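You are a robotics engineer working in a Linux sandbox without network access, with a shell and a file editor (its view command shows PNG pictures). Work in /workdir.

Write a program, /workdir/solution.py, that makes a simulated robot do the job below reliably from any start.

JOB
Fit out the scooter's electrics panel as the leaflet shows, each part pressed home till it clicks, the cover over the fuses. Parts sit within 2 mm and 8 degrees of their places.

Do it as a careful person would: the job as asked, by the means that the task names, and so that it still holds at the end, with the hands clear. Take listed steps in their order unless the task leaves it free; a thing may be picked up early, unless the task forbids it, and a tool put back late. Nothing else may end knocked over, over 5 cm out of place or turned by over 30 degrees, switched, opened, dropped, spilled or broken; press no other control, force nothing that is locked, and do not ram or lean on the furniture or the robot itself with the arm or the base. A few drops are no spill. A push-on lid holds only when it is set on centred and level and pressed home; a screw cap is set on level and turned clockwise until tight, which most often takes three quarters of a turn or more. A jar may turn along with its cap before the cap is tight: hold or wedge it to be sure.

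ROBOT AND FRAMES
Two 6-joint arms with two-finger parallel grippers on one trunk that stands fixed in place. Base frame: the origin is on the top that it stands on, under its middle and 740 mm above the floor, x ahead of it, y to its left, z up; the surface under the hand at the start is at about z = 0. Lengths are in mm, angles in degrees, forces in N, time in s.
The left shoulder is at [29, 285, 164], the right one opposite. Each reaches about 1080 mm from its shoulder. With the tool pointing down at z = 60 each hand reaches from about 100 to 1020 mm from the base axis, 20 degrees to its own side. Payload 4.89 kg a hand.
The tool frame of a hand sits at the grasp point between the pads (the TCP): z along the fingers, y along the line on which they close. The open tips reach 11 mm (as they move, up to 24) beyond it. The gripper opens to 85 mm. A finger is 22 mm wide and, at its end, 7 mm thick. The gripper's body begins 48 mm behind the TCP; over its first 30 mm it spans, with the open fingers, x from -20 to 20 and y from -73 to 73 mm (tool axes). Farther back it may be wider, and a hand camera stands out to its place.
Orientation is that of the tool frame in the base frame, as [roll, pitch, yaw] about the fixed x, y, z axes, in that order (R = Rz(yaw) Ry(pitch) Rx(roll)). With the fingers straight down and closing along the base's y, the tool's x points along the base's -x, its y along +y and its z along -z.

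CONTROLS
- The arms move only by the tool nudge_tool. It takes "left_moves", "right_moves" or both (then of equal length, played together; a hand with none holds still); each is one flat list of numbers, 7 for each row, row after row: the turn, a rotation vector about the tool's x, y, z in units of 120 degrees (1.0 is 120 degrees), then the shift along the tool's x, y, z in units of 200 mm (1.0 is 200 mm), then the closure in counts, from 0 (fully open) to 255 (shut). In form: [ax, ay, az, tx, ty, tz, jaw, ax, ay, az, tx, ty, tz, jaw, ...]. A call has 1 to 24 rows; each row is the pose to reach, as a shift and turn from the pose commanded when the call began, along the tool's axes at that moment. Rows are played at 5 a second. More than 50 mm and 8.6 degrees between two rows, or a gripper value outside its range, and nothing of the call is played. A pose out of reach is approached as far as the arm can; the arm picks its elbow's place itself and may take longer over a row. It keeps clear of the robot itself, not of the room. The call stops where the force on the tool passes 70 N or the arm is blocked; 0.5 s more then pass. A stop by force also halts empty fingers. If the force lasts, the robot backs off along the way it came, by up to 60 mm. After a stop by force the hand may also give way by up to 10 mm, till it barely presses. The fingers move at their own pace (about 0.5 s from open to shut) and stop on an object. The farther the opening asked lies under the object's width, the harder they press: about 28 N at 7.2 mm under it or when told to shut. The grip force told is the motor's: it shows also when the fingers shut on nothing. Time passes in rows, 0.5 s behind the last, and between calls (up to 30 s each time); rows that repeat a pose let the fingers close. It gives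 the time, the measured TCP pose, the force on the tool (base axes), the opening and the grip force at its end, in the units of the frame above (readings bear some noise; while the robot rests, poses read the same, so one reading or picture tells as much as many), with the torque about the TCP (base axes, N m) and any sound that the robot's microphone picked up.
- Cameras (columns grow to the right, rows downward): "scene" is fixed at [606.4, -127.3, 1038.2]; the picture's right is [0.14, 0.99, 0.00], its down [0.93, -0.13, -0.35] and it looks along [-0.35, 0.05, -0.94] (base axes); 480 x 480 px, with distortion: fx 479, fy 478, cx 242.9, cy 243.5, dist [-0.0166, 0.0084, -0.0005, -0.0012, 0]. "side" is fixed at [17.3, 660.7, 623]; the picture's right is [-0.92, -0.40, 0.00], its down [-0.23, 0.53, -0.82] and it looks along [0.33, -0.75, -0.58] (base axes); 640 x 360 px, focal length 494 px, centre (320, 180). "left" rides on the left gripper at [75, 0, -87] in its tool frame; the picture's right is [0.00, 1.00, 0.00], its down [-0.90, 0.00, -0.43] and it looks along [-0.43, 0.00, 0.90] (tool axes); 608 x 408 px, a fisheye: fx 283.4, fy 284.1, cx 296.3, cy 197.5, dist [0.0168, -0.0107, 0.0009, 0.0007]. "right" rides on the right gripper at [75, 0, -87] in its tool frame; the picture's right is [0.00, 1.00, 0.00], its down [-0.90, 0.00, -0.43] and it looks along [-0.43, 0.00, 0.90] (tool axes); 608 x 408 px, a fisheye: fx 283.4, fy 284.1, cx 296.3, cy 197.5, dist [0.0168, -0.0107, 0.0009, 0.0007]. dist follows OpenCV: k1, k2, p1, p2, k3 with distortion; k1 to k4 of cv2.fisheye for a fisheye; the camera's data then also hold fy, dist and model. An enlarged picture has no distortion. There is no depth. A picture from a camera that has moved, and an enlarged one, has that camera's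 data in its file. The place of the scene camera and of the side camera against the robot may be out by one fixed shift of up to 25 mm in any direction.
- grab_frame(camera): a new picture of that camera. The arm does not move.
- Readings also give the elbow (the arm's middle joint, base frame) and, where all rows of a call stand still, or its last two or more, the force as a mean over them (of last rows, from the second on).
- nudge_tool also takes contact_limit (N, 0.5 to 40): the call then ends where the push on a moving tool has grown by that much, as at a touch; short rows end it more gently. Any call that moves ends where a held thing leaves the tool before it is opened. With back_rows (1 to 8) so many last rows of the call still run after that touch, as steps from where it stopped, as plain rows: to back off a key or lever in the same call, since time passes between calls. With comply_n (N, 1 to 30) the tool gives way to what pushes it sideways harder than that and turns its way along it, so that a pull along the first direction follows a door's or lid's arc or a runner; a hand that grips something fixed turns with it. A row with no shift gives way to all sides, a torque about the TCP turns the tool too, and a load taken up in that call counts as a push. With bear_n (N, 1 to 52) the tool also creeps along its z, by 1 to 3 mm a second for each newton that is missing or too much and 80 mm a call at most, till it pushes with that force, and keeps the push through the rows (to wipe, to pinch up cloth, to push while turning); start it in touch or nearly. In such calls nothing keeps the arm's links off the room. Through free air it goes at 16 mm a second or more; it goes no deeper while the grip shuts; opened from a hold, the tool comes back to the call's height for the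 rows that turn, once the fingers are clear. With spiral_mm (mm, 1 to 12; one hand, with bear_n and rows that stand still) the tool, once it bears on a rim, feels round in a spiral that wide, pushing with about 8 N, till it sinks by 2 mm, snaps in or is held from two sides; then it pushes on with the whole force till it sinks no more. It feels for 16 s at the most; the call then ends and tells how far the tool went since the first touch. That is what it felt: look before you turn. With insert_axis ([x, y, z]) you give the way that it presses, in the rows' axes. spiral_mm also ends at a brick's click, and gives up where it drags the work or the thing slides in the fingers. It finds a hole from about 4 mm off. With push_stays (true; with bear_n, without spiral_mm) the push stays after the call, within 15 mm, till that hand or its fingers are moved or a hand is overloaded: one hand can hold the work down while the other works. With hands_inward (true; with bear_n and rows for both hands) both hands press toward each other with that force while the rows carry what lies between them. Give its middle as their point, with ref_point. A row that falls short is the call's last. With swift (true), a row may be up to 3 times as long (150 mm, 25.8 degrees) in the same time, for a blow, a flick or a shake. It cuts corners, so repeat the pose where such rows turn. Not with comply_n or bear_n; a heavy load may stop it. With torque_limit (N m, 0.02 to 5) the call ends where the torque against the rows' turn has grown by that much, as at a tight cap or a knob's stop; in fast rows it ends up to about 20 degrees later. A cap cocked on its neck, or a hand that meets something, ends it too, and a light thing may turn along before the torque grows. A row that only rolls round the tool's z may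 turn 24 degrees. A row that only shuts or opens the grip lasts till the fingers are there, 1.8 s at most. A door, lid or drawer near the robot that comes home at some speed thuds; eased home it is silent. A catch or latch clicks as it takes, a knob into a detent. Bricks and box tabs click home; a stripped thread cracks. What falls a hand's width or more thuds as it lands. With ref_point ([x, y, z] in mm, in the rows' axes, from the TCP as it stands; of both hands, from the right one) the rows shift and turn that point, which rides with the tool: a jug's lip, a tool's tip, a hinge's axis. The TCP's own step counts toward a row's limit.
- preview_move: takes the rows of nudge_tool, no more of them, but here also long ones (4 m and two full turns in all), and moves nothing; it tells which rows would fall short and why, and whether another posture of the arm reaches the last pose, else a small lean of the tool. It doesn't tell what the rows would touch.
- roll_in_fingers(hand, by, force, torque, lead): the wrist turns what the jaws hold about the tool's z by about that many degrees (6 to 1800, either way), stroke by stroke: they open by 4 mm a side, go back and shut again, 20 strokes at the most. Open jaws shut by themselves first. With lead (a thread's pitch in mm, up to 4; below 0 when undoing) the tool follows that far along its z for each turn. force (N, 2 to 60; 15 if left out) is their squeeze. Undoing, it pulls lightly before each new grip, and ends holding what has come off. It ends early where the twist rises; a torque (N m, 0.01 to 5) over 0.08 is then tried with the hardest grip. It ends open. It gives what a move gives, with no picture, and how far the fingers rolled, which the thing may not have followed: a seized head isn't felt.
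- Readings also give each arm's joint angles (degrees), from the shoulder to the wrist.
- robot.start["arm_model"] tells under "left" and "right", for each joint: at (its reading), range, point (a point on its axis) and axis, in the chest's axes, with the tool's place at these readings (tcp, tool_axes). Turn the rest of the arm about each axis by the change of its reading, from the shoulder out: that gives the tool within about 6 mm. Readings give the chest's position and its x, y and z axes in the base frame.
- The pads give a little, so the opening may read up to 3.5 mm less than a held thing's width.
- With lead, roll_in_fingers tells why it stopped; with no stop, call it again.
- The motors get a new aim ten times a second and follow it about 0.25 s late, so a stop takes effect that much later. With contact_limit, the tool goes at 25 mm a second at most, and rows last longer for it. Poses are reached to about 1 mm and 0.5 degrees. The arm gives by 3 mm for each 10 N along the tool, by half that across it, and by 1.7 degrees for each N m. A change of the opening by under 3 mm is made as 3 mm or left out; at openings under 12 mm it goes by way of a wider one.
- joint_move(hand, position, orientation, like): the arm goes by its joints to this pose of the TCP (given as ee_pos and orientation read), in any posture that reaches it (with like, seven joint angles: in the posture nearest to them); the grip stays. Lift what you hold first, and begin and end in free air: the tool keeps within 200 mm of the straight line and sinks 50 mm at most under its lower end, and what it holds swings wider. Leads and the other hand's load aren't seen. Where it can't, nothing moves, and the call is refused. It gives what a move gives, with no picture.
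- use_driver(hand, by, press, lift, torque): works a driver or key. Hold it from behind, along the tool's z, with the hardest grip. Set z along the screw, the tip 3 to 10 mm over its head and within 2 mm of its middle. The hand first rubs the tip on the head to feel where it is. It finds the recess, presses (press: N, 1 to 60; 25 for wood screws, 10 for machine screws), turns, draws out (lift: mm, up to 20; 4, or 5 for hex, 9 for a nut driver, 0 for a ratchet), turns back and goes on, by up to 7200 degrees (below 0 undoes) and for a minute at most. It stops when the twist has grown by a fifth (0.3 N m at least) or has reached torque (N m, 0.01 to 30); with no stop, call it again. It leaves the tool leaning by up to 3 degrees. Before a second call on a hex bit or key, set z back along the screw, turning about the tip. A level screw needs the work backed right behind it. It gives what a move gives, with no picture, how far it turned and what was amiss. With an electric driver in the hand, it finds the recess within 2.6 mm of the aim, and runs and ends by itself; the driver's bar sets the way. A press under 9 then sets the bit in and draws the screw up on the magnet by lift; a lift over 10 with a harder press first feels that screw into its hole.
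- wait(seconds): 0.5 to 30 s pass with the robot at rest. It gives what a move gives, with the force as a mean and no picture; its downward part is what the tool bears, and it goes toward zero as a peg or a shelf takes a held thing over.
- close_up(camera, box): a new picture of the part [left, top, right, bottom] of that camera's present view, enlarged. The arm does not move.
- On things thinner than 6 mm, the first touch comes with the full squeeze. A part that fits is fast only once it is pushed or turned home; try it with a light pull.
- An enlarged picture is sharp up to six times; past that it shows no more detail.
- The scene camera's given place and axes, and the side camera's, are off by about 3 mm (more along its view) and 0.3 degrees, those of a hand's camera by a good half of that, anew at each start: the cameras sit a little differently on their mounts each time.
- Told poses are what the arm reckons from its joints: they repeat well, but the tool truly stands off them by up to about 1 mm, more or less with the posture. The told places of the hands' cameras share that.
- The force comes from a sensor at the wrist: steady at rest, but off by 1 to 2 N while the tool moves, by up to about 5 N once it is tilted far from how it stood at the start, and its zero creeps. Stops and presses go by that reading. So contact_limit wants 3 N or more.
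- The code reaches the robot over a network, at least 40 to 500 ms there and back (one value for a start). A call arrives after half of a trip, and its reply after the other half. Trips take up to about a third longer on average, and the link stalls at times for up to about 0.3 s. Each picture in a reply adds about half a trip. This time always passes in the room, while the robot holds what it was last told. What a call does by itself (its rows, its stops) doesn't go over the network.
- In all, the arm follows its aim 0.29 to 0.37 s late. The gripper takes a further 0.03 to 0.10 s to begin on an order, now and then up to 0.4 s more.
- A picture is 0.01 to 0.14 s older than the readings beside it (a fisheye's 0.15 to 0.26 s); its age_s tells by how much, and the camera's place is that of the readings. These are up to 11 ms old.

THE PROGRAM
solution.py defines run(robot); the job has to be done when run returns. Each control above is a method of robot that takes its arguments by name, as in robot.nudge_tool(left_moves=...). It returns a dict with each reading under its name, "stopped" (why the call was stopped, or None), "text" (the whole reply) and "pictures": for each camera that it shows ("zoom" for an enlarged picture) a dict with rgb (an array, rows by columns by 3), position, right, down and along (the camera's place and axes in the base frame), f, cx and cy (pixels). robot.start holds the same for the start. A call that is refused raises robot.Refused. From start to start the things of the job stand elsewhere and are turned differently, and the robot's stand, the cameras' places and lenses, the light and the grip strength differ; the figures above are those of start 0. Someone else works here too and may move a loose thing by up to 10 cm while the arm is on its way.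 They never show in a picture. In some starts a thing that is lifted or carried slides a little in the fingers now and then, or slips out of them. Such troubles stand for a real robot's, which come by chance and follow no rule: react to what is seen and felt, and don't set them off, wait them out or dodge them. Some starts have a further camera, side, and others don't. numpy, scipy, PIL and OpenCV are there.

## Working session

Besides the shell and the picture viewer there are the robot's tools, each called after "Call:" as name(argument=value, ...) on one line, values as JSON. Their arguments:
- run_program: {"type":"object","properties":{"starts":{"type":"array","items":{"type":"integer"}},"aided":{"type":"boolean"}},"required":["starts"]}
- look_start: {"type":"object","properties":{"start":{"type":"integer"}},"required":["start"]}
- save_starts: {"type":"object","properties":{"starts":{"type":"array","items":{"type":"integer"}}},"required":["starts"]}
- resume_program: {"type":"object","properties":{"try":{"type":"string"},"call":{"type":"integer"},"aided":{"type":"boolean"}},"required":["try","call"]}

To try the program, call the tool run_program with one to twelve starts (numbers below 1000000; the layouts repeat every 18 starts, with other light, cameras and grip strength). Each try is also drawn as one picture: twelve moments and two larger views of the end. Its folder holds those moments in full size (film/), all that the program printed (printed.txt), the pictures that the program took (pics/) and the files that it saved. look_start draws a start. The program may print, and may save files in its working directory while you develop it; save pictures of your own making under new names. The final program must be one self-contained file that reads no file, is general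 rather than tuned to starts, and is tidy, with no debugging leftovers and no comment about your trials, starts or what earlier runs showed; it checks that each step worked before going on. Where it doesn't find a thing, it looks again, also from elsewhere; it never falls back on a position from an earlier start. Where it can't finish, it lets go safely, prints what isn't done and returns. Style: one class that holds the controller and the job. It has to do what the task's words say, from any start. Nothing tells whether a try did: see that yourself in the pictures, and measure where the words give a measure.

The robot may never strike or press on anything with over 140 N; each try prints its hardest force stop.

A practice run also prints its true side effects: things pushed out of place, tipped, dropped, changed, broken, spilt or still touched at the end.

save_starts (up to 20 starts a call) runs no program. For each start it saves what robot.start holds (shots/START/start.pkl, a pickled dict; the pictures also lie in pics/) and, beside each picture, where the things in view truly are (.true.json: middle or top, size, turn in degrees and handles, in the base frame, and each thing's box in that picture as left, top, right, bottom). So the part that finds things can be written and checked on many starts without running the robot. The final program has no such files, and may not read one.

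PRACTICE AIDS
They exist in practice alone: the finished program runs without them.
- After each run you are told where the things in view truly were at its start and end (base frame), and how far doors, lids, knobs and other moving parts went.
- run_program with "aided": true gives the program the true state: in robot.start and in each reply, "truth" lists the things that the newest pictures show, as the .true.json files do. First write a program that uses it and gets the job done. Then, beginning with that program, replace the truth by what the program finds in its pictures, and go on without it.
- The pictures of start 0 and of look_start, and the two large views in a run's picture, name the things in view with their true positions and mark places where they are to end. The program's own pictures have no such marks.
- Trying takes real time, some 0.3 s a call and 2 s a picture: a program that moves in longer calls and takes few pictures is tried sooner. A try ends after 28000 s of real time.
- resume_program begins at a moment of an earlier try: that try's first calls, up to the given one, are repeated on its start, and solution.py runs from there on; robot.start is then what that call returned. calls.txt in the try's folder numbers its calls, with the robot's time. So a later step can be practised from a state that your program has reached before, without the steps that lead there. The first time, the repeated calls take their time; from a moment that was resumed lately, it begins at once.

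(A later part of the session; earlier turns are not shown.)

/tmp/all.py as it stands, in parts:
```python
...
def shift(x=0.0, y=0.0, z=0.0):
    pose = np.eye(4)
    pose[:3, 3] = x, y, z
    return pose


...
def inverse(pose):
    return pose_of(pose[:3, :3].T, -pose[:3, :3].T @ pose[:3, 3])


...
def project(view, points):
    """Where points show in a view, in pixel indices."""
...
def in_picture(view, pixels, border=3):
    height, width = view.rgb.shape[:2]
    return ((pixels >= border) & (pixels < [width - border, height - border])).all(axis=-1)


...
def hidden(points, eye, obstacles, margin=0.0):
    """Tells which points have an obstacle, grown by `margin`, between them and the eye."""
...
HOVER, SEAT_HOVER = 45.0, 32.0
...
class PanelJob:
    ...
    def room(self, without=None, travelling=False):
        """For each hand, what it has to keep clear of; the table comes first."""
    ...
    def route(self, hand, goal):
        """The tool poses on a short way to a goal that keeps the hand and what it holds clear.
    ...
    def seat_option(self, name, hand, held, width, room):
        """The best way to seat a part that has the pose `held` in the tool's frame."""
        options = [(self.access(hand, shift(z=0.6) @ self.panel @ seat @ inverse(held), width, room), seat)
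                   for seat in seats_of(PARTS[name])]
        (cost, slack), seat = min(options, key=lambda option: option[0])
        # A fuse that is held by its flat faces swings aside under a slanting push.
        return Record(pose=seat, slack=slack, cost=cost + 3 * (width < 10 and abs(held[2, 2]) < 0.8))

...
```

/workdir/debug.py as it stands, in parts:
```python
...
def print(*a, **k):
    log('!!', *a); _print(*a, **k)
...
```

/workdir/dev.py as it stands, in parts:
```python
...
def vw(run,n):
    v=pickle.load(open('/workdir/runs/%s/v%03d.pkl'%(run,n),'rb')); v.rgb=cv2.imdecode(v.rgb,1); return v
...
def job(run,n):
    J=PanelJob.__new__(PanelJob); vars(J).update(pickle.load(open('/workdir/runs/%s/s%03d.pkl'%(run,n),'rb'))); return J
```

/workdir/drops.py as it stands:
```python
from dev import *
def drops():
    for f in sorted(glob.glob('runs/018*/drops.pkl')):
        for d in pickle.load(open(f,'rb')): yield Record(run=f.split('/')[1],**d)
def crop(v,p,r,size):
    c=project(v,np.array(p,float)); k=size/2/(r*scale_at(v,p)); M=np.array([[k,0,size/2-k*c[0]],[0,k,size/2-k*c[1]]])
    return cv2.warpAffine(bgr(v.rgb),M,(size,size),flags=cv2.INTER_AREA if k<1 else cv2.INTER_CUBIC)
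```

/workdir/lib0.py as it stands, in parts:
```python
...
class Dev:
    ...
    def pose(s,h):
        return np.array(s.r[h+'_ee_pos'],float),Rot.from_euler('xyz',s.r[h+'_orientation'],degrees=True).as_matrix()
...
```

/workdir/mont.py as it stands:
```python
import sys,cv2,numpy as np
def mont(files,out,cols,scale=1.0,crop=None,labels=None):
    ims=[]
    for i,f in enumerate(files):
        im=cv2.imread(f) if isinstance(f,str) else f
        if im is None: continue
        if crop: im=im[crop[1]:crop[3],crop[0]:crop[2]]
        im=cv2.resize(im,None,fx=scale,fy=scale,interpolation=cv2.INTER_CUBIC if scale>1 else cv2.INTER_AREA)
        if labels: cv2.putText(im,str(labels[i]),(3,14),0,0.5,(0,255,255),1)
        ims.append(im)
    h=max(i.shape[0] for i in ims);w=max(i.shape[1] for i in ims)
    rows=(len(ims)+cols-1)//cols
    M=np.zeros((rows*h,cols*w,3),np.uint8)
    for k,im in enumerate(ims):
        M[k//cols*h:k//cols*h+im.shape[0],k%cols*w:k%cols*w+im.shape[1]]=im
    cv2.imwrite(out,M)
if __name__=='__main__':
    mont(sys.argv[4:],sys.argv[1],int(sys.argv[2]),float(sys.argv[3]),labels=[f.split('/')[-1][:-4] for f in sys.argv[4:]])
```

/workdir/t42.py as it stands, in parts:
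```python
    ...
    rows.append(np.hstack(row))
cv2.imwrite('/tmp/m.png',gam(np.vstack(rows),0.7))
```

Call:
run_program(starts=[300,301,305,308,310,314,315,317], aided=true)

```text
start 300: the program ran to its end; ended at 1909 s after 875 calls; force stops 0; side effects: none; picture: runs/022_start300/film.png
truly, at the start (base frame, mm): starter relay middle [185.0, 222.0, 14.0], turned 95.0 degrees; lamp relay middle [269.0, 214.0, 14.0], turned 162.0 degrees; flasher relay middle [233.0, -55.0, 15.0], turned -84.0 degrees; ignition unit middle [487.0, -97.0, 15.0], turned 7.0 degrees; voltage regulator middle [454.0, -176.0, 16.0], turned -60.0 degrees; diode pack middle [318.0, 316.0, 8.0], turned -34.0 degrees; orange fuse middle [341.0, -192.0, 3.0], turned -24.0 degrees; red fuse middle [215.0, 104.0, 3.0], turned -14.0 degrees; blue fuse middle [492.0, 72.0, 3.0], turned 21.0 degrees; yellow fuse middle [203.0, 41.0, 3.0], turned -21.0 degrees; green fuse middle [191.0, -326.0, 3.0], turned -159.0 degrees; fuse cover middle [589.0, 387.0, 12.0], turned 89.0 degrees; leaflet middle [641.0, 67.0, 133.0], turned -91.0 degrees; fuse block middle [290.0, -240.0, 6.0], turned -90.0 degrees
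truly, at the end (base frame, mm): starter relay middle [405.0, 125.0, 42.0], turned -180.0 degrees; lamp relay middle [405.0, 70.0, 42.0], turned -180.0 degrees; flasher relay middle [405.0, 15.0, 44.0], turned 0.0 degrees; ignition unit middle [405.0, -55.0, 39.0], turned -90.0 degrees; voltage regulator middle [330.0, -62.0, 40.0], turned 90.0 degrees; diode pack middle [325.0, -5.0, 39.0], turned 90.0 degrees; orange fuse middle [326.0, 125.0, 34.0], turned 89.0 degrees; red fuse middle [325.0, 101.0, 34.0], turned -90.0 degrees; blue fuse middle [325.0, 77.0, 35.0], turned 90.0 degrees; yellow fuse middle [325.0, 53.0, 34.0], turned 90.0 degrees; green fuse middle [325.0, 29.0, 34.0], turned 90.0 degrees; fuse cover middle [325.0, 77.0, 36.0], turned 90.0 degrees
flasher relay: dropped on purpose
ignition unit: dropped on purpose
green fuse: dropped on purpose
blue fuse: it has left the fingers
blue fuse: it has left the fingers
red fuse: dropped on purpose
orange fuse: dropped on purpose
orange fuse: it has left the fingers

start 301: the program ran to its end; ended at 1369 s after 747 calls; force stops 0; side effects: none; picture: runs/022_start301/film.png
truly, at the start (base frame, mm): starter relay middle [356.0, 271.0, 14.0], turned -139.0 degrees; lamp relay middle [218.0, 94.0, 14.0], turned 89.0 degrees; flasher relay middle [420.0, 68.0, 15.0], turned 127.0 degrees; ignition unit middle [497.0, -244.0, 15.0], turned 165.0 degrees; voltage regulator middle [346.0, -150.0, 16.0], turned 49.0 degrees; diode pack middle [275.0, 337.0, 8.0], turned 77.0 degrees; orange fuse middle [136.0, -23.0, 3.0], turned 1.0 degrees; red fuse middle [194.0, -55.0, 3.0], turned -177.0 degrees; blue fuse middle [164.0, -141.0, 3.0], turned -83.0 degrees; yellow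 fuse middle [180.0, -235.0, 3.0], turned 132.0 degrees; green fuse middle [431.0, -345.0, 3.0], turned -100.0 degrees; fuse cover middle [60.0, 119.0, 12.0], turned -14.0 degrees; leaflet middle [588.0, 55.0, 133.0], turned -91.0 degrees
truly, at the end (base frame, mm): starter relay middle [355.0, 125.0, 42.0], turned 180.0 degrees; lamp relay middle [355.0, 70.0, 42.0], turned 0.0 degrees; flasher relay middle [354.0, 15.0, 45.0], turned 0.0 degrees; ignition unit middle [355.0, -55.0, 39.0], turned 90.0 degrees; voltage regulator middle [280.0, -62.0, 40.0], turned 90.0 degrees; diode pack middle [275.0, -5.0, 39.0], turned -90.0 degrees; orange fuse middle [275.0, 125.0, 35.0], turned -90.0 degrees; red fuse middle [275.0, 101.0, 34.0], turned 89.0 degrees; blue fuse middle [275.0, 77.0, 34.0], turned -90.0 degrees; yellow fuse middle [275.0, 53.0, 35.0], turned 89.0 degrees; green fuse middle [275.0, 29.0, 35.0], turned 90.0 degrees; fuse cover middle [275.0, 77.0, 36.0], turned -90.0 degrees
lamp relay: dropped on purpose
flasher relay: it has left the fingers
voltage regulator: dropped on purpose
yellow fuse: dropped on purpose
blue fuse: dropped on purpose
red fuse: dropped on purpose
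red fuse: it has left the fingers
red fuse: it has left the fingers
orange fuse: it has left the fingers

start 305: the program ran to its end; ended at 1590 s after 700 calls; force stops 0; side effects: none; picture: runs/022_start305/film.png
truly, at the start (base frame, mm): starter relay middle [237.0, -34.0, 14.0], turned 174.0 degrees; lamp relay middle [366.0, 209.0, 14.0], turned -173.0 degrees; flasher relay middle [376.0, 266.0, 15.0], turned 17.0 degrees; ignition unit middle [402.0, -317.0, 15.0], turned -159.0 degrees; voltage regulator middle [105.0, -286.0, 16.0], turned 166.0 degrees; diode pack middle [452.0, 196.0, 8.0], turned -55.0 degrees; orange fuse middle [358.0, -408.0, 3.0], turned -116.0 degrees; red fuse middle [380.0, -258.0, 3.0], turned 129.0 degrees; blue fuse middle [423.0, -402.0, 3.0], turned -147.0 degrees; yellow fuse middle [198.0, -187.0, 3.0], turned -172.0 degrees; green fuse middle [189.0, -357.0, 3.0], turned -61.0 degrees; fuse cover middle [119.0, 197.0, 12.0], turned 88.0 degrees; leaflet middle [593.0, -85.0, 133.0], turned -97.0 degrees; fuse block middle [290.0, -340.0, 6.0], turned -90.0 degrees
truly, at the end (base frame, mm): starter relay middle [405.0, 26.0, 43.0], turned 90.0 degrees; lamp relay middle [405.0, -30.0, 42.0], turned -90.0 degrees; flasher relay middle [405.0, -85.0, 45.0], turned 90.0 degrees; ignition unit middle [405.0, -155.0, 39.0], turned -90.0 degrees; voltage regulator middle [330.0, -162.0, 40.0], turned -90.0 degrees; diode pack middle [324.0, -105.0, 39.0], turned -90.0 degrees; orange fuse middle [325.0, 25.0, 34.0], turned 89.0 degrees; red fuse middle [325.0, 1.0, 34.0], turned 90.0 degrees; blue fuse middle [325.0, -23.0, 35.0], turned 90.0 degrees; yellow fuse middle [325.0, -47.0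, 34.0], turned 90.0 degrees; green fuse middle [325.0, -71.0, 34.0], turned 90.0 degrees; fuse cover middle [325.0, -23.0, 36.0], turned 90.0 degrees
flasher relay: it has left the fingers
diode pack: dropped on purpose
green fuse: dropped on purpose
green fuse: the fingers did not shut on it
yellow fuse: it has left the fingers
yellow fuse: it has left the fingers
red fuse: dropped on purpose

start 308: the program ran to its end; ended at 1056 s after 592 calls; force stops 0; side effects: none; picture: runs/022_start308/film.png
truly, at the start (base frame, mm): starter relay middle [504.0, 233.0, 14.0], turned -5.0 degrees; lamp relay middle [438.0, 449.0, 14.0], turned 92.0 degrees; flasher relay middle [222.0, 332.0, 15.0], turned -135.0 degrees; ignition unit middle [500.0, 79.0, 15.0], turned 159.0 degrees; voltage regulator middle [416.0, -105.0, 16.0], turned -87.0 degrees; diode pack middle [443.0, 345.0, 8.0], turned 102.0 degrees; orange fuse middle [474.0, -230.0, 3.0], turned -42.0 degrees; red fuse middle [418.0, -215.0, 3.0], turned 92.0 degrees; blue fuse middle [134.0, -99.0, 3.0], turned 116.0 degrees; yellow fuse middle [204.0, -13.0, 3.0], turned -4.0 degrees; green fuse middle [518.0, 14.0, 3.0], turned -112.0 degrees; fuse cover middle [543.0, 377.0, 12.0], turned 178.0 degrees; leaflet middle [663.0, 110.0, 133.0], turned -94.0 degrees; fuse block middle [290.0, -140.0, 6.0], turned -90.0 degrees
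truly, at the end (base frame, mm): starter relay middle [405.0, 225.0, 42.0], turned 90.0 degrees; lamp relay middle [405.0, 170.0, 43.0], turned -90.0 degrees; flasher relay middle [405.0, 115.0, 45.0], turned 0.0 degrees; ignition unit middle [405.0, 45.0, 39.0], turned 91.0 degrees; voltage regulator middle [330.0, 38.0, 40.0], turned 90.0 degrees; diode pack middle [325.0, 95.0, 38.0], turned 90.0 degrees; orange fuse middle [325.0, 225.0, 34.0], turned -89.0 degrees; red fuse middle [325.0, 201.0, 35.0], turned 89.0 degrees; blue fuse middle [325.0, 177.0, 34.0], turned 90.0 degrees; yellow fuse middle [325.0, 153.0, 34.0], turned -90.0 degrees; green fuse middle [325.0, 129.0, 35.0], turned 89.0 degrees; fuse cover middle [325.0, 177.0, 36.0], turned 90.0 degrees
flasher relay: dropped on purpose
flasher relay: it is not where it was
ignition unit: dropped on purpose
yellow fuse: dropped on purpose
blue fuse: dropped on purpose
orange fuse: dropped on purpose

start 310: the program ran to its end; ended at 2142 s after 1097 calls; force stops 0; side effects: none; picture: runs/022_start310/film.png
truly, at the start (base frame, mm): starter relay middle [392.0, 267.0, 14.0], turned -158.0 degrees; lamp relay middle [140.0, 290.0, 14.0], turned 161.0 degrees; flasher relay middle [469.0, 215.0, 15.0], turned -80.0 degrees; ignition unit middle [338.0, -253.0, 15.0], turned -95.0 degrees; voltage regulator middle [177.0, -84.0, 16.0], turned 115.0 degrees; diode pack middle [168.0, 63.0, 8.0], turned -122.0 degrees; orange fuse middle [107.0, 124.0, 3.0], turned 43.0 degrees; red fuse middle [492.0, -247.0, 3.0], turned 22.0 degrees; blue fuse middle [499.0, -329.0, 3.0], turned 120.0 degrees; yellow fuse middle [465.0, -13.0, 3.0], turned -28.0 degrees; green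 fuse middle [96.0, -241.0, 3.0], turned 151.0 degrees; fuse cover middle [452.0, 369.0, 12.0], turned 125.0 degrees; leaflet middle [615.0, 139.0, 133.0], turned -91.0 degrees
truly, at the end (base frame, mm): starter relay middle [355.0, 125.0, 43.0], turned 90.0 degrees; lamp relay middle [355.0, 70.0, 43.0], turned -180.0 degrees; flasher relay middle [355.0, 15.0, 45.0], turned 90.0 degrees; ignition unit middle [355.0, -55.0, 39.0], turned 90.0 degrees; voltage regulator middle [280.0, -62.0, 40.0], turned -90.0 degrees; diode pack middle [275.0, -5.0, 38.0], turned -91.0 degrees; orange fuse middle [275.0, 125.0, 34.0], turned -91.0 degrees; red fuse middle [275.0, 101.0, 35.0], turned -90.0 degrees; blue fuse middle [275.0, 77.0, 34.0], turned -90.0 degrees; yellow fuse middle [275.0, 53.0, 34.0], turned 90.0 degrees; green fuse middle [275.0, 29.0, 34.0], turned 90.0 degrees; fuse cover middle [275.0, 77.0, 36.0], turned -90.0 degrees
lamp relay: dropped on purpose
lamp relay: it is not to be seen
flasher relay: it is not where it was
green fuse: dropped on purpose
blue fuse: the right arm did not get through
blue fuse: the left arm did not get through
blue fuse: it is not where it was
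blue fuse: the left arm did not get through
blue fuse: it has left the fingers
red fuse: it has left the fingers
orange fuse: dropped on purpose
fuse cover: dropped on purpose
fuse cover: it is not where it was
fuse cover: the left arm did not get through
fuse cover: the left arm did not get through
fuse cover: the left arm did not get through
fuse cover: the left arm did not get through
fuse cover: the left arm did not get through
fuse cover: it has left the fingers
fuse cover: it is not where it was
fuse cover: the right arm did not get through
fuse cover: the right arm did not get through

start 314: the program ran to its end; ended at 2244 s after 988 calls; force stops 1, the hardest at 70 N; side effects: none; picture: runs/022_start314/film.png
truly, at the start (base frame, mm): starter relay middle [106.0, -3.0, 14.0], turned -74.0 degrees; lamp relay middle [199.0, 14.0, 14.0], turned 144.0 degrees; flasher relay middle [640.0, 171.0, 15.0], turned 79.0 degrees; ignition unit middle [345.0, -278.0, 15.0], turned -144.0 degrees; voltage regulator middle [434.0, -227.0, 16.0], turned -97.0 degrees; diode pack middle [480.0, 219.0, 8.0], turned -95.0 degrees; orange fuse middle [428.0, -296.0, 3.0], turned -134.0 degrees; red fuse middle [360.0, -357.0, 3.0], turned -169.0 degrees; blue fuse middle [170.0, -70.0, 3.0], turned 69.0 degrees; yellow fuse middle [443.0, -76.0, 3.0], turned -16.0 degrees; green fuse middle [141.0, -274.0, 3.0], turned -23.0 degrees; fuse cover middle [111.0, 137.0, 12.0], turned 129.0 degrees; leaflet middle [602.0, -109.0, 133.0], turned -96.0 degrees; fuse block middle [240.0, -290.0, 6.0], turned -90.0 degrees
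truly, at the end (base frame, mm): starter relay middle [355.0, 76.0, 43.0], turned 90.0 degrees; lamp relay middle [355.0, 20.0, 42.0], turned -90.0 degrees; flasher relay middle [355.0, -35.0, 45.0], turned 92.0 degrees; ignition unit middle [355.0, -105.0, 39.0], turned 90.0 degrees; voltage regulator middle [280.0, -112.0, 40.0], turned -90.0 degrees; diode pack middle [275.0, -55.0, 39.0], turned -90.0 degrees; orange fuse middle [275.0, 75.0, 34.0], turned 90.0 degrees; red fuse middle [275.0, 51.0, 34.0], turned 90.0 degrees; blue fuse middle [275.0, 27.0, 34.0], turned -90.0 degrees; yellow fuse middle [275.0, 3.0, 34.0], turned 90.0 degrees; green fuse middle [275.0, -21.0, 34.0], turned 90.0 degrees; fuse cover middle [275.0, 27.0, 36.0], turned 90.0 degrees
flasher relay: dropped on purpose
flasher relay: it is not to be seen
voltage regulator: dropped on purpose
green fuse: dropped on purpose
yellow fuse: dropped on purpose
blue fuse: dropped on purpose

start 315: the program ran to its end; ended at 2419 s after 1023 calls; force stops 0; side effects: none; picture: runs/022_start315/film.png
truly, at the start (base frame, mm): starter relay middle [211.0, 59.0, 14.0], turned -96.0 degrees; lamp relay middle [259.0, 301.0, 14.0], turned 8.0 degrees; flasher relay middle [153.0, 354.0, 15.0], turned -89.0 degrees; ignition unit middle [309.0, -174.0, 15.0], turned 173.0 degrees; voltage regulator middle [186.0, 144.0, 16.0], turned 91.0 degrees; diode pack middle [134.0, 80.0, 8.0], turned 165.0 degrees; orange fuse middle [421.0, -308.0, 3.0], turned -26.0 degrees; red fuse middle [84.0, -196.0, 3.0], turned -166.0 degrees; blue fuse middle [252.0, -350.0, 3.0], turned -109.0 degrees; yellow fuse middle [176.0, -140.0, 3.0], turned -84.0 degrees; green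 fuse middle [291.0, -316.0, 3.0], turned 86.0 degrees; fuse cover middle [386.0, 358.0, 12.0], turned -18.0 degrees; leaflet middle [549.0, 65.0, 133.0], turned -85.0 degrees
truly, at the end (base frame, mm): starter relay middle [355.0, 175.0, 43.0], turned -91.0 degrees; lamp relay middle [354.0, 120.0, 43.0], turned 180.0 degrees; flasher relay middle [355.0, 65.0, 44.0], turned -179.0 degrees; ignition unit middle [355.0, -5.0, 39.0], turned -90.0 degrees; voltage regulator middle [280.0, -12.0, 40.0], turned -90.0 degrees; diode pack middle [275.0, 45.0, 39.0], turned 90.0 degrees; orange fuse middle [275.0, 175.0, 34.0], turned 90.0 degrees; red fuse middle [275.0, 151.0, 34.0], turned 89.0 degrees; blue fuse middle [275.0, 127.0, 34.0], turned 89.0 degrees; yellow fuse middle [275.0, 103.0, 34.0], turned 90.0 degrees; green fuse middle [275.0, 79.0, 34.0], turned -90.0 degrees; fuse cover middle [275.0, 127.0, 36.0], turned 90.0 degrees
ignition unit: it is not where it was
diode pack: dropped on purpose
green fuse: dropped on purpose
green fuse: it does not click home
green fuse: it is not where it was
blue fuse: dropped on purpose
orange fuse: dropped on purpose
fuse cover: dropped on purpose

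start 317: the program ran to its end; ended at 2188 s after 1017 calls; force stops 0; side effects: none; picture: runs/022_start317/film.png
truly, at the start (base frame, mm): starter relay middle [308.0, 317.0, 14.0], turned 128.0 degrees; lamp relay middle [293.0, 424.0, 14.0], turned 3.0 degrees; flasher relay middle [160.0, 206.0, 15.0], turned -112.0 degrees; ignition unit middle [99.0, 37.0, 15.0], turned 51.0 degrees; voltage regulator middle [276.0, -399.0, 16.0], turned 13.0 degrees; diode pack middle [409.0, 114.0, 8.0], turned -157.0 degrees; orange fuse middle [268.0, -342.0, 3.0], turned 36.0 degrees; blue fuse middle [449.0, -187.0, 3.0], turned 127.0 degrees; yellow fuse middle [310.0, -132.0, 3.0], turned 34.0 degrees; green fuse middle [176.0, -118.0, 3.0], turned -8.0 degrees; fuse cover middle [446.0, 358.0, 12.0], turned 81.0 degrees; leaflet middle [604.0, 205.0, 133.0], turned -90.0 degrees
truly, at the end (base frame, mm): starter relay middle [355.0, 175.0, 43.0], turned 90.0 degrees; lamp relay middle [355.0, 120.0, 42.0], turned -180.0 degrees; flasher relay middle [355.0, 65.0, 44.0], turned 1.0 degrees; ignition unit middle [355.0, -5.0, 39.0], turned 90.0 degrees; voltage regulator middle [280.0, -12.0, 40.0], turned 90.0 degrees; diode pack middle [275.0, 45.0, 39.0], turned -90.0 degrees; orange fuse middle [506.0, 277.0, 9.0], turned -179.0 degrees; red fuse middle [275.0, 151.0, 35.0], turned 91.0 degrees; blue fuse middle [275.0, 127.0, 35.0], turned -89.0 degrees; yellow fuse middle [275.0, 103.0, 34.0], turned 90.0 degrees; green fuse middle [275.0, 79.0, 34.0], turned -90.0 degrees; fuse cover middle [446.0, 358.0, 12.0], turned 80.0 degrees
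flasher relay: dropped on purpose
ignition unit: dropped on purpose
green fuse: it has left the fingers
green fuse: it has left the fingers
yellow fuse: it has left the fingers
yellow fuse: dropped on purpose
yellow fuse: it has left the fingers
yellow fuse: it has shifted in the fingers
yellow fuse: it has left the fingers
blue fuse: dropped on purpose
orange fuse: dropped on purpose
orange fuse: it has left the fingers
orange fuse: it is not to be seen
orange fuse: it is not to be seen
Not done: the orange fuse is not fitted.
Not done: the fuse cover is not fitted.
```

```bash
cd /workdir; cat lg.sh; grep -n "orange" runs/022_start317/log.txt | tail -30 | cut -c1-220; ls runs/022_start317 | grep -v "^[dvsp][0-9]"; ls start0/pics
```

```text
#!/bin/bash
# lg.sh run from to : log lines with call numbers in [from,to]
sed 's/np.float64//g; s/array//g' runs/$1/log.txt | awk -v a=${2:-0} -v b=${3:-99999} '{n=substr($1,2)+0} /^\[/ && n>=a && n<=b' | cut -c1-${W:-150}
9:[24 34] identify True [264. -344.] 7 [('orange fuse', 0.94)] (([275.3, -336.1, 2.6]), 0.0, 1.0)
465:[848 1823] PLAN orange fuse ('right', 'relay', 'tilt', 15, 'camera', 'low', 'w', 19.1, 'slack', 13, 4.3) 4.5s
471:[865 1863] laid orange fuse [350. -338. 2.6]
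472:[865 1863] PLAN orange fuse ('right', 'direct', 'tilt', 60, 'camera', 'top', 'w', 19.1, 'slack', 13, 1.8) 0.5s
476:[876 1886] DROP orange fuse [-29. 84. 60.]
477:[877 1888] !! orange fuse: dropped on purpose
478:[877 1888] FIND orange fuse
479:[887 1907] PINPOINT orange fuse asked [275. 179. 35.] at [277.6 175.9 35.2] panel [-33. 96. 35.] up [-0. 1. -0.] score 0.77 edges 0.80 share 1.00 ('TRUE', [278.0, 176.0, 36.0], 90) 6s
480:[887 1907] PLAN orange fuse ('left', 'relay', 'tilt', 0, 'camera', 'low', 'w', 19.1, 'slack', 13, 8.3) 4.6s
486:[906 1952] laid orange fuse [468.5 -88.74 2.6]
487:[906 1952] PLAN orange fuse ('right', 'direct', 'tilt', 60, 'camera', 'top', 'w', 19.1, 'slack', 13, 1.8) 0.6s
492:[919 1978] !! orange fuse: it has left the fingers
493:[919 1978] FIND orange fuse
495:[970 2079] !! orange fuse: it is not to be seen
496:[970 2079] FIND orange fuse
497:[1016 2184] !! orange fuse: it is not to be seen
498:[1017 2188] !! Not done: the orange fuse is not fitted.
calls.txt
film
film.png
log.txt
pics
printed.txt
solution.py
000_left.json
000_left.png
000_right.json
000_right.png
000_scene.json
000_scene.png
000_side.json
000_side.png
```

View /workdir/runs/022_start317/film.png

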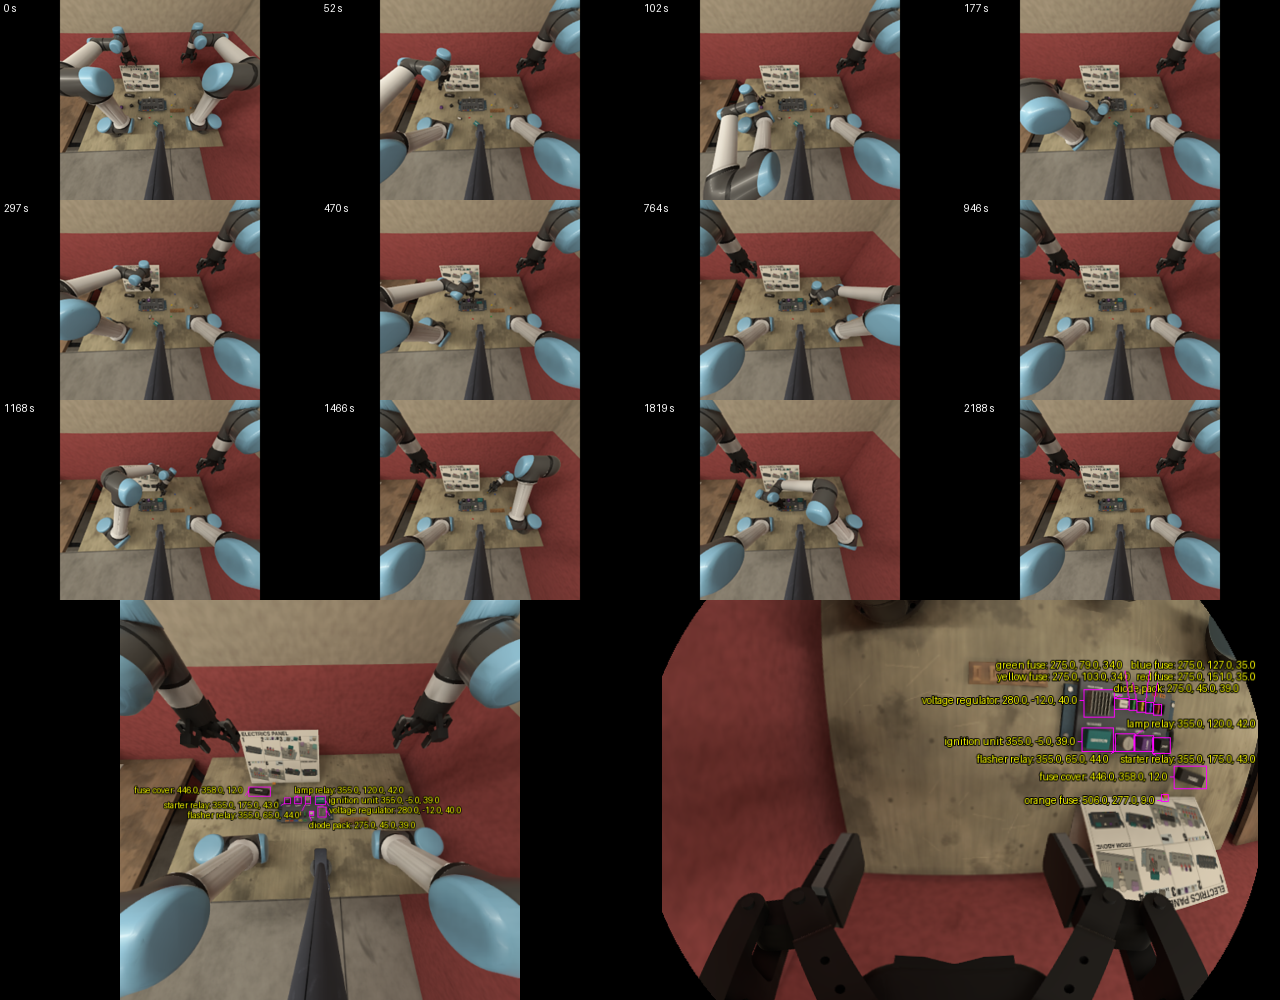

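```bash
cd /workdir && export OMP_NUM_THREADS=1 && cat > t44.py <<'E'
from drops import *
run='022_start317'; c=np.array([506,277,9.]); J=job(run,919); ims=[]
print(J.tall_things[0][0], J.panel[:3,3])
for f in sorted(glob.glob('runs/%s/v*.pkl'%run),key=lambda f:int(f.split('/v')[1][:-4])):
    n=int(f.split('/v')[1][:-4])
    if n<919: continue
    v=vw(run,n); p=project(v,c)
    if in_picture(v,p,20) and np.linalg.norm(v.pose[:3,3]-c)<400 and not hidden(c[None],v.pose[:3,3],v.blinds)[0]:
        im=crop(v,c,90,400); cv2.putText(im,str(n),(3,15),0,0.5,(0,255,255),1); ims.append(im)
print(len(ims)); ims=ims[:6]
while len(ims)<6: ims.append(ims[0]*0)
cv2.imwrite('/tmp/m.png',np.vstack([np.hstack(ims[:3]),np.hstack(ims[3:])]))
E
python t44.py; sed -n '905,921p' runs/022_start317/calls.txt | cut -c1-150
```

```text
[[  0.87   0.02   0.49 588.58]
 [ -0.01   1.    -0.01 206.21]
 [ -0.49   0.     0.87 130.24]
 [  0.     0.     0.     1.  ]] [310.27  79.99  -0.  ]
6
905 1951.2 s nudge_tool
906 1952.5 s nudge_tool
907 1957.7 s nudge_tool
908 1959.1 s nudge_tool
909 1962.7 s nudge_tool
910 1962.9 s close_up
911 1964.2 s nudge_tool
912 1966.6 s nudge_tool
913 1967.8 s nudge_tool
914 1969.0 s nudge_tool
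915 1970.2 s nudge_tool
916 1971.8 s nudge_tool
917 1973.1 s nudge_tool
918 1973.3 s close_up
919 1978.0 s nudge_tool
920 1983.7 s nudge_tool
921 1985.5 s nudge_tool
```

View /tmp/m.png

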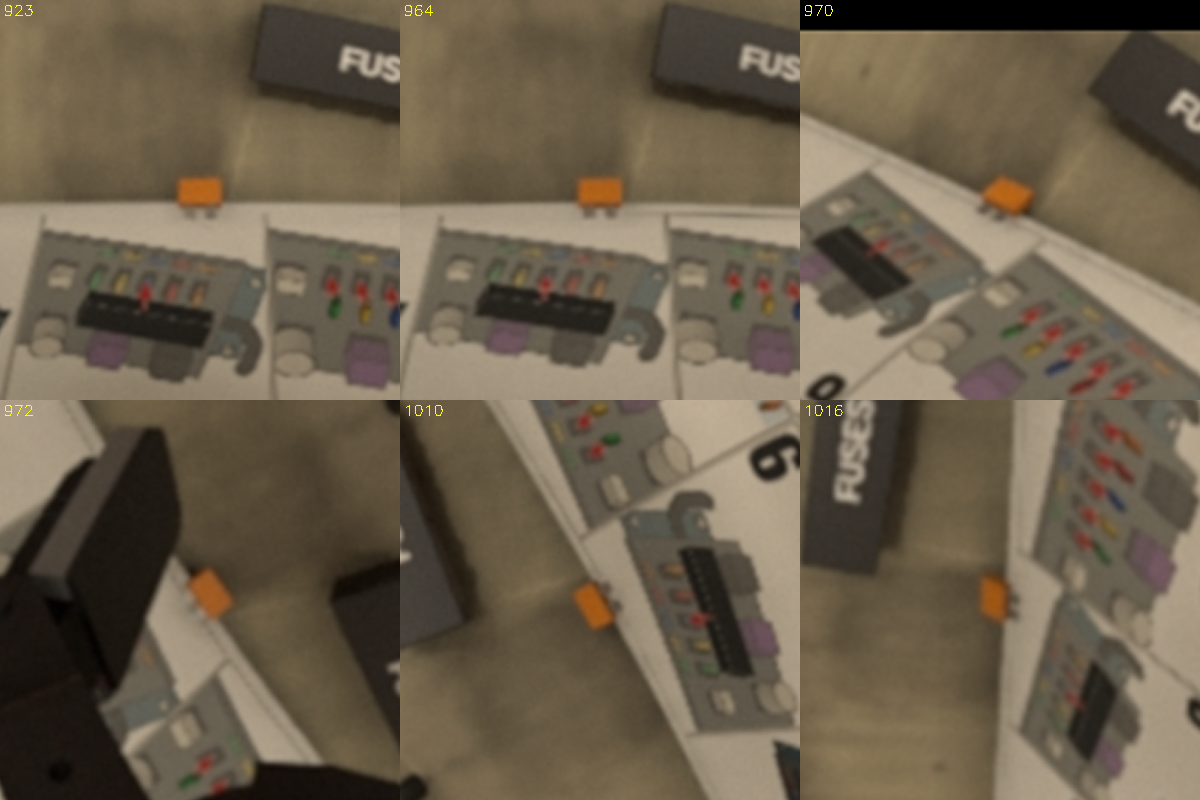

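```bash
cd /workdir && export OMP_NUM_THREADS=1 && cat > t45.py <<'E'
from dev import *
run='022_start317'; print(sorted(glob.glob('runs/%s/s9*.pkl'%run)))
J=job(run,918); h=J.hold
seat=J.seat_option(h.name,h.hand,h.pose,h.width,J.room()); goal=shift(z=SEAT_HOVER)@J.panel@seat.pose@inverse(h.pose)
r=J.route(h.hand,goal); print(np.array([(t@h.pose)[:3,3] for t in r]).round().tolist())
E
python t45.py; W=190 ./lg.sh 022_start310 60 215
```

```text
['runs/022_start317/s906.pkl', 'runs/022_start317/s918.pkl', 'runs/022_start317/s919.pkl', 'runs/022_start317/s970.pkl']
[[463.0, -63.0, 63.0], [455.0, -36.0, 78.0], [445.0, -10.0, 95.0], [445.0, -10.0, 95.0], [442.0, 7.0, 88.0], [441.0, 26.0, 82.0], [441.0, 46.0, 78.0], [443.0, 67.0, 76.0], [444.0, 92.0, 76.0], [446.0, 119.0, 79.0], [447.0, 148.0, 85.0], [445.0, 180.0, 95.0], [445.0, 180.0, 95.0], [449.0, 219.0, 96.0], [449.0, 257.0, 96.0], [445.0, 295.0, 95.0], [445.0, 295.0, 95.0], [415.0, 282.0, 80.0], [387.0, 267.0, 69.0], [360.0, 250.0, 60.0], [336.0, 231.0, 55.0], [313.0, 212.0, 52.0], [293.0, 193.0, 53.0], [275.0, 175.0, 57.0]]
[61 105] SEAT starter relay True score 0.72 share 0.91 off [-0.86 -0.17 -0.13]
[64 111] identify True [144. 290.] 24 [('lamp relay', 0.85)] (([122., 296., 14.]), -0.0, 1.0)
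[64 111] inspected lamp relay [1.74 0.95]
[64 111] PLAN lamp relay ('left', 'direct', 'tilt', 45, 'camera', 'top', 'w', 28.0, 'slack', 13, 0.9) 0.3s
[67 116] track [120.78 295.93 14.] moved [1.22 0.04] score 0.85 edges 0.70 up [0. 1. -0.]
[73 125] shut 28.0 40.9 F [-0.8 0.2 -1.9]
[75 127] hold [-0.29 0.21 -0.08] [0. 0.35 -0.01] score 0.89 share 0.63 tilt 45 camera top
[76 133] DROP lamp relay [26. 33. 60.]
[77 134] !! lamp relay: dropped on purpose
[77 134] FIND lamp relay
[86 149] PINPOINT lamp relay asked [307. 70. 38.] at [307.4 72.5 15.2] panel [-3. 43. 15.] up [0.61 -0.04 0.79] score 0.28 edges 0.38 share 0.44 ('TRUE', [308.0, 70.0, 42.0], 180) 5s
[114 204] identify False [394. -137.] 17 [('blue fuse', 0.14)] (([380.7, -132.7, 2.6]), 0.0, 0.29)
[131 239] !! lamp relay: it is not to be seen
[133 242] identify True [468. 220.] 26 [('flasher relay', 0.9), ('diode pack', 0.49)] (([471.7, 194.7, 15.]), 0.0, 1.0)
[133 242] inspected flasher relay [1.69 0.73]
[133 242] PLAN flasher relay ('left', 'direct', 'tilt', 45, 'camera', 'top', 'w', 30.0, 'slack', 13, 0.9) 0.6s
[136 251] track FAILED
[136 251] !! flasher relay: it is not where it was
[137 252] FIND flasher relay
[141 256] identify True [448. 151.] 21 [('flasher relay', 0.79), ('diode pack', 0.48)] (([448.7, 132. , 15.1]), -0.0, 1.0)
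[143 262] identify True [452. 156.] 26 [('flasher relay', 0.86), ('voltage regulator', 0.39)] (([448.9, 132.2, 15.5]), -0.0, 1.0)
[143 262] inspected flasher relay [0.52 1.12]
[143 262] PLAN flasher relay ('left', 'direct', 'tilt', 46, 'camera', 'top', 'w', 30.0, 'slack', 13, 0.9) 0.6s
[146 269] track [449. 131.66 15.54] moved [0.55 0.16] score 0.81 edges 0.78 up [0.74 0.67 -0.02]
[152 278] shut 29.1 41.1 F [0.2 1.3 -1.9]
[154 280] hold [-0.53 0.19 0.58] [0.02 0.18 0.04] score 0.75 share 0.65 tilt 46 camera top
[157 289] hold [-1.08 -0.17 -0.09] [0.02 0.22 0.03] score 0.86 share 0.65 tilt 45 camera low
[158 289] panel off [-1. -0. -0.64] -0.22
[161 295] press to [363.33 22.69 58.53] F [0.2 1.4 -3.7]
[162 296]  [363.8 23.2 64.6] F [-0.8 2. 1.8] op 29.1
[163 298]  [363.9 23.4 62.4] F [0. 2.1 9.] op 29.1
[164 299]  reply None ['heard: snap']
[164 299]  [363.5 23.3 58.8] F [-0.4 1.9 8.6] op 29.1
[165 300]  [363.3 23.2 58.9] F [2.8 1. -2.8] op 29.1
[165 300] PRESSED flasher relay True
[168 303] SEAT flasher relay True score 0.80 share 0.75 off [-0.82 0.01 -0.32]
[171 313] identify True [177. -83.] 33 [('voltage regulator', 0.8), ('diode pack', 0.35)] (([177.1, -83.2, -0.]), 1.0, 1.0)
[171 313] inspected voltage regulator [0.68 0.15]
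[171 313] PLAN voltage regulator ('right', 'direct', 'tilt', 0, 'camera', 'low', 'w', 46.0, 'slack', 13, 0.0) 0.5s
[174 322] track [177.78 -84.32 -0.] moved [1.32 0.04] score 0.87 edges 0.74 up [-0. 0. 1.]
[180 331] shut 45.9 41.1 F [0. 0.1 0.9]
[182 332] hold [-0.3 0.33 0.4] [-0.14 0.08 0.14] score 0.82 share 0.82 tilt 0 camera low
[185 340] hold [0.16 -0.18 0.18] [-0.01 0.26 0.] score 0.78 share 0.84 tilt 0 camera low
[186 340] panel off [0.28 0.83 -0.15] -0.14
[187 343] press to [279.83 -61.82 57.34] F [0.6 0. 0.3]
[188 345]  [279.7 -61.8 62.3] F [0.7 0.5 1.5] op 45.9
[189 346]  [279.6 -61.6 57.7] F [0.6 -0.3 0.9] op 45.9
[190 348]  [279.7 -61.4 57.3] F [-0.4 -1. 7.1] op 45.9
[191 350]  [280.3 -61.2 57.4] F [-2. 0. 14.8] op 45.9
[192 351]  reply None ['heard: snap']
[192 351]  [279.8 -61.2 56.3] F [-2.2 -4.4 21.] op 45.9
[193 352]  [279.8 -61.3 56.3] F [1.7 2.3 5.7] op 45.9
[193 352] PRESSED voltage regulator True
[196 356] SEAT voltage regulator True score 0.85 share 1.00 off [-0.47 -0.84 -1.1]
[199 360] identify True [337. -253.] 38 [('ignition unit', 0.72)] (([337.8, -253.2, -0.]), 1.0, 1.0)
[199 360] inspected ignition unit [ 0.83 179.93]
[199 360] PLAN ignition unit ('right', 'direct', 'tilt', 0, 'camera', 'low', 'w', 40.0, 'slack', 13, 0.0) 0.5s
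[203 369] track [338.24 -253.96 -0.] moved [0.83 0.03] score 0.77 edges 0.74 up [0. 0. 1.]
[209 378] shut 40.0 40.5 F [0. 0.3 1.]
[211 380] hold [-0.32 0.03 -0.02] [-0.06 -0.07 0.06] score 0.96 share 0.78 tilt 0 camera low
[214 388] hold [-0.06 -0.2 -0.13] [-0.08 0.19 0.03] score 0.80 share 0.78 tilt 0 camera top
[215 388] panel off [0.53 0.76 0.08] -0.23
```

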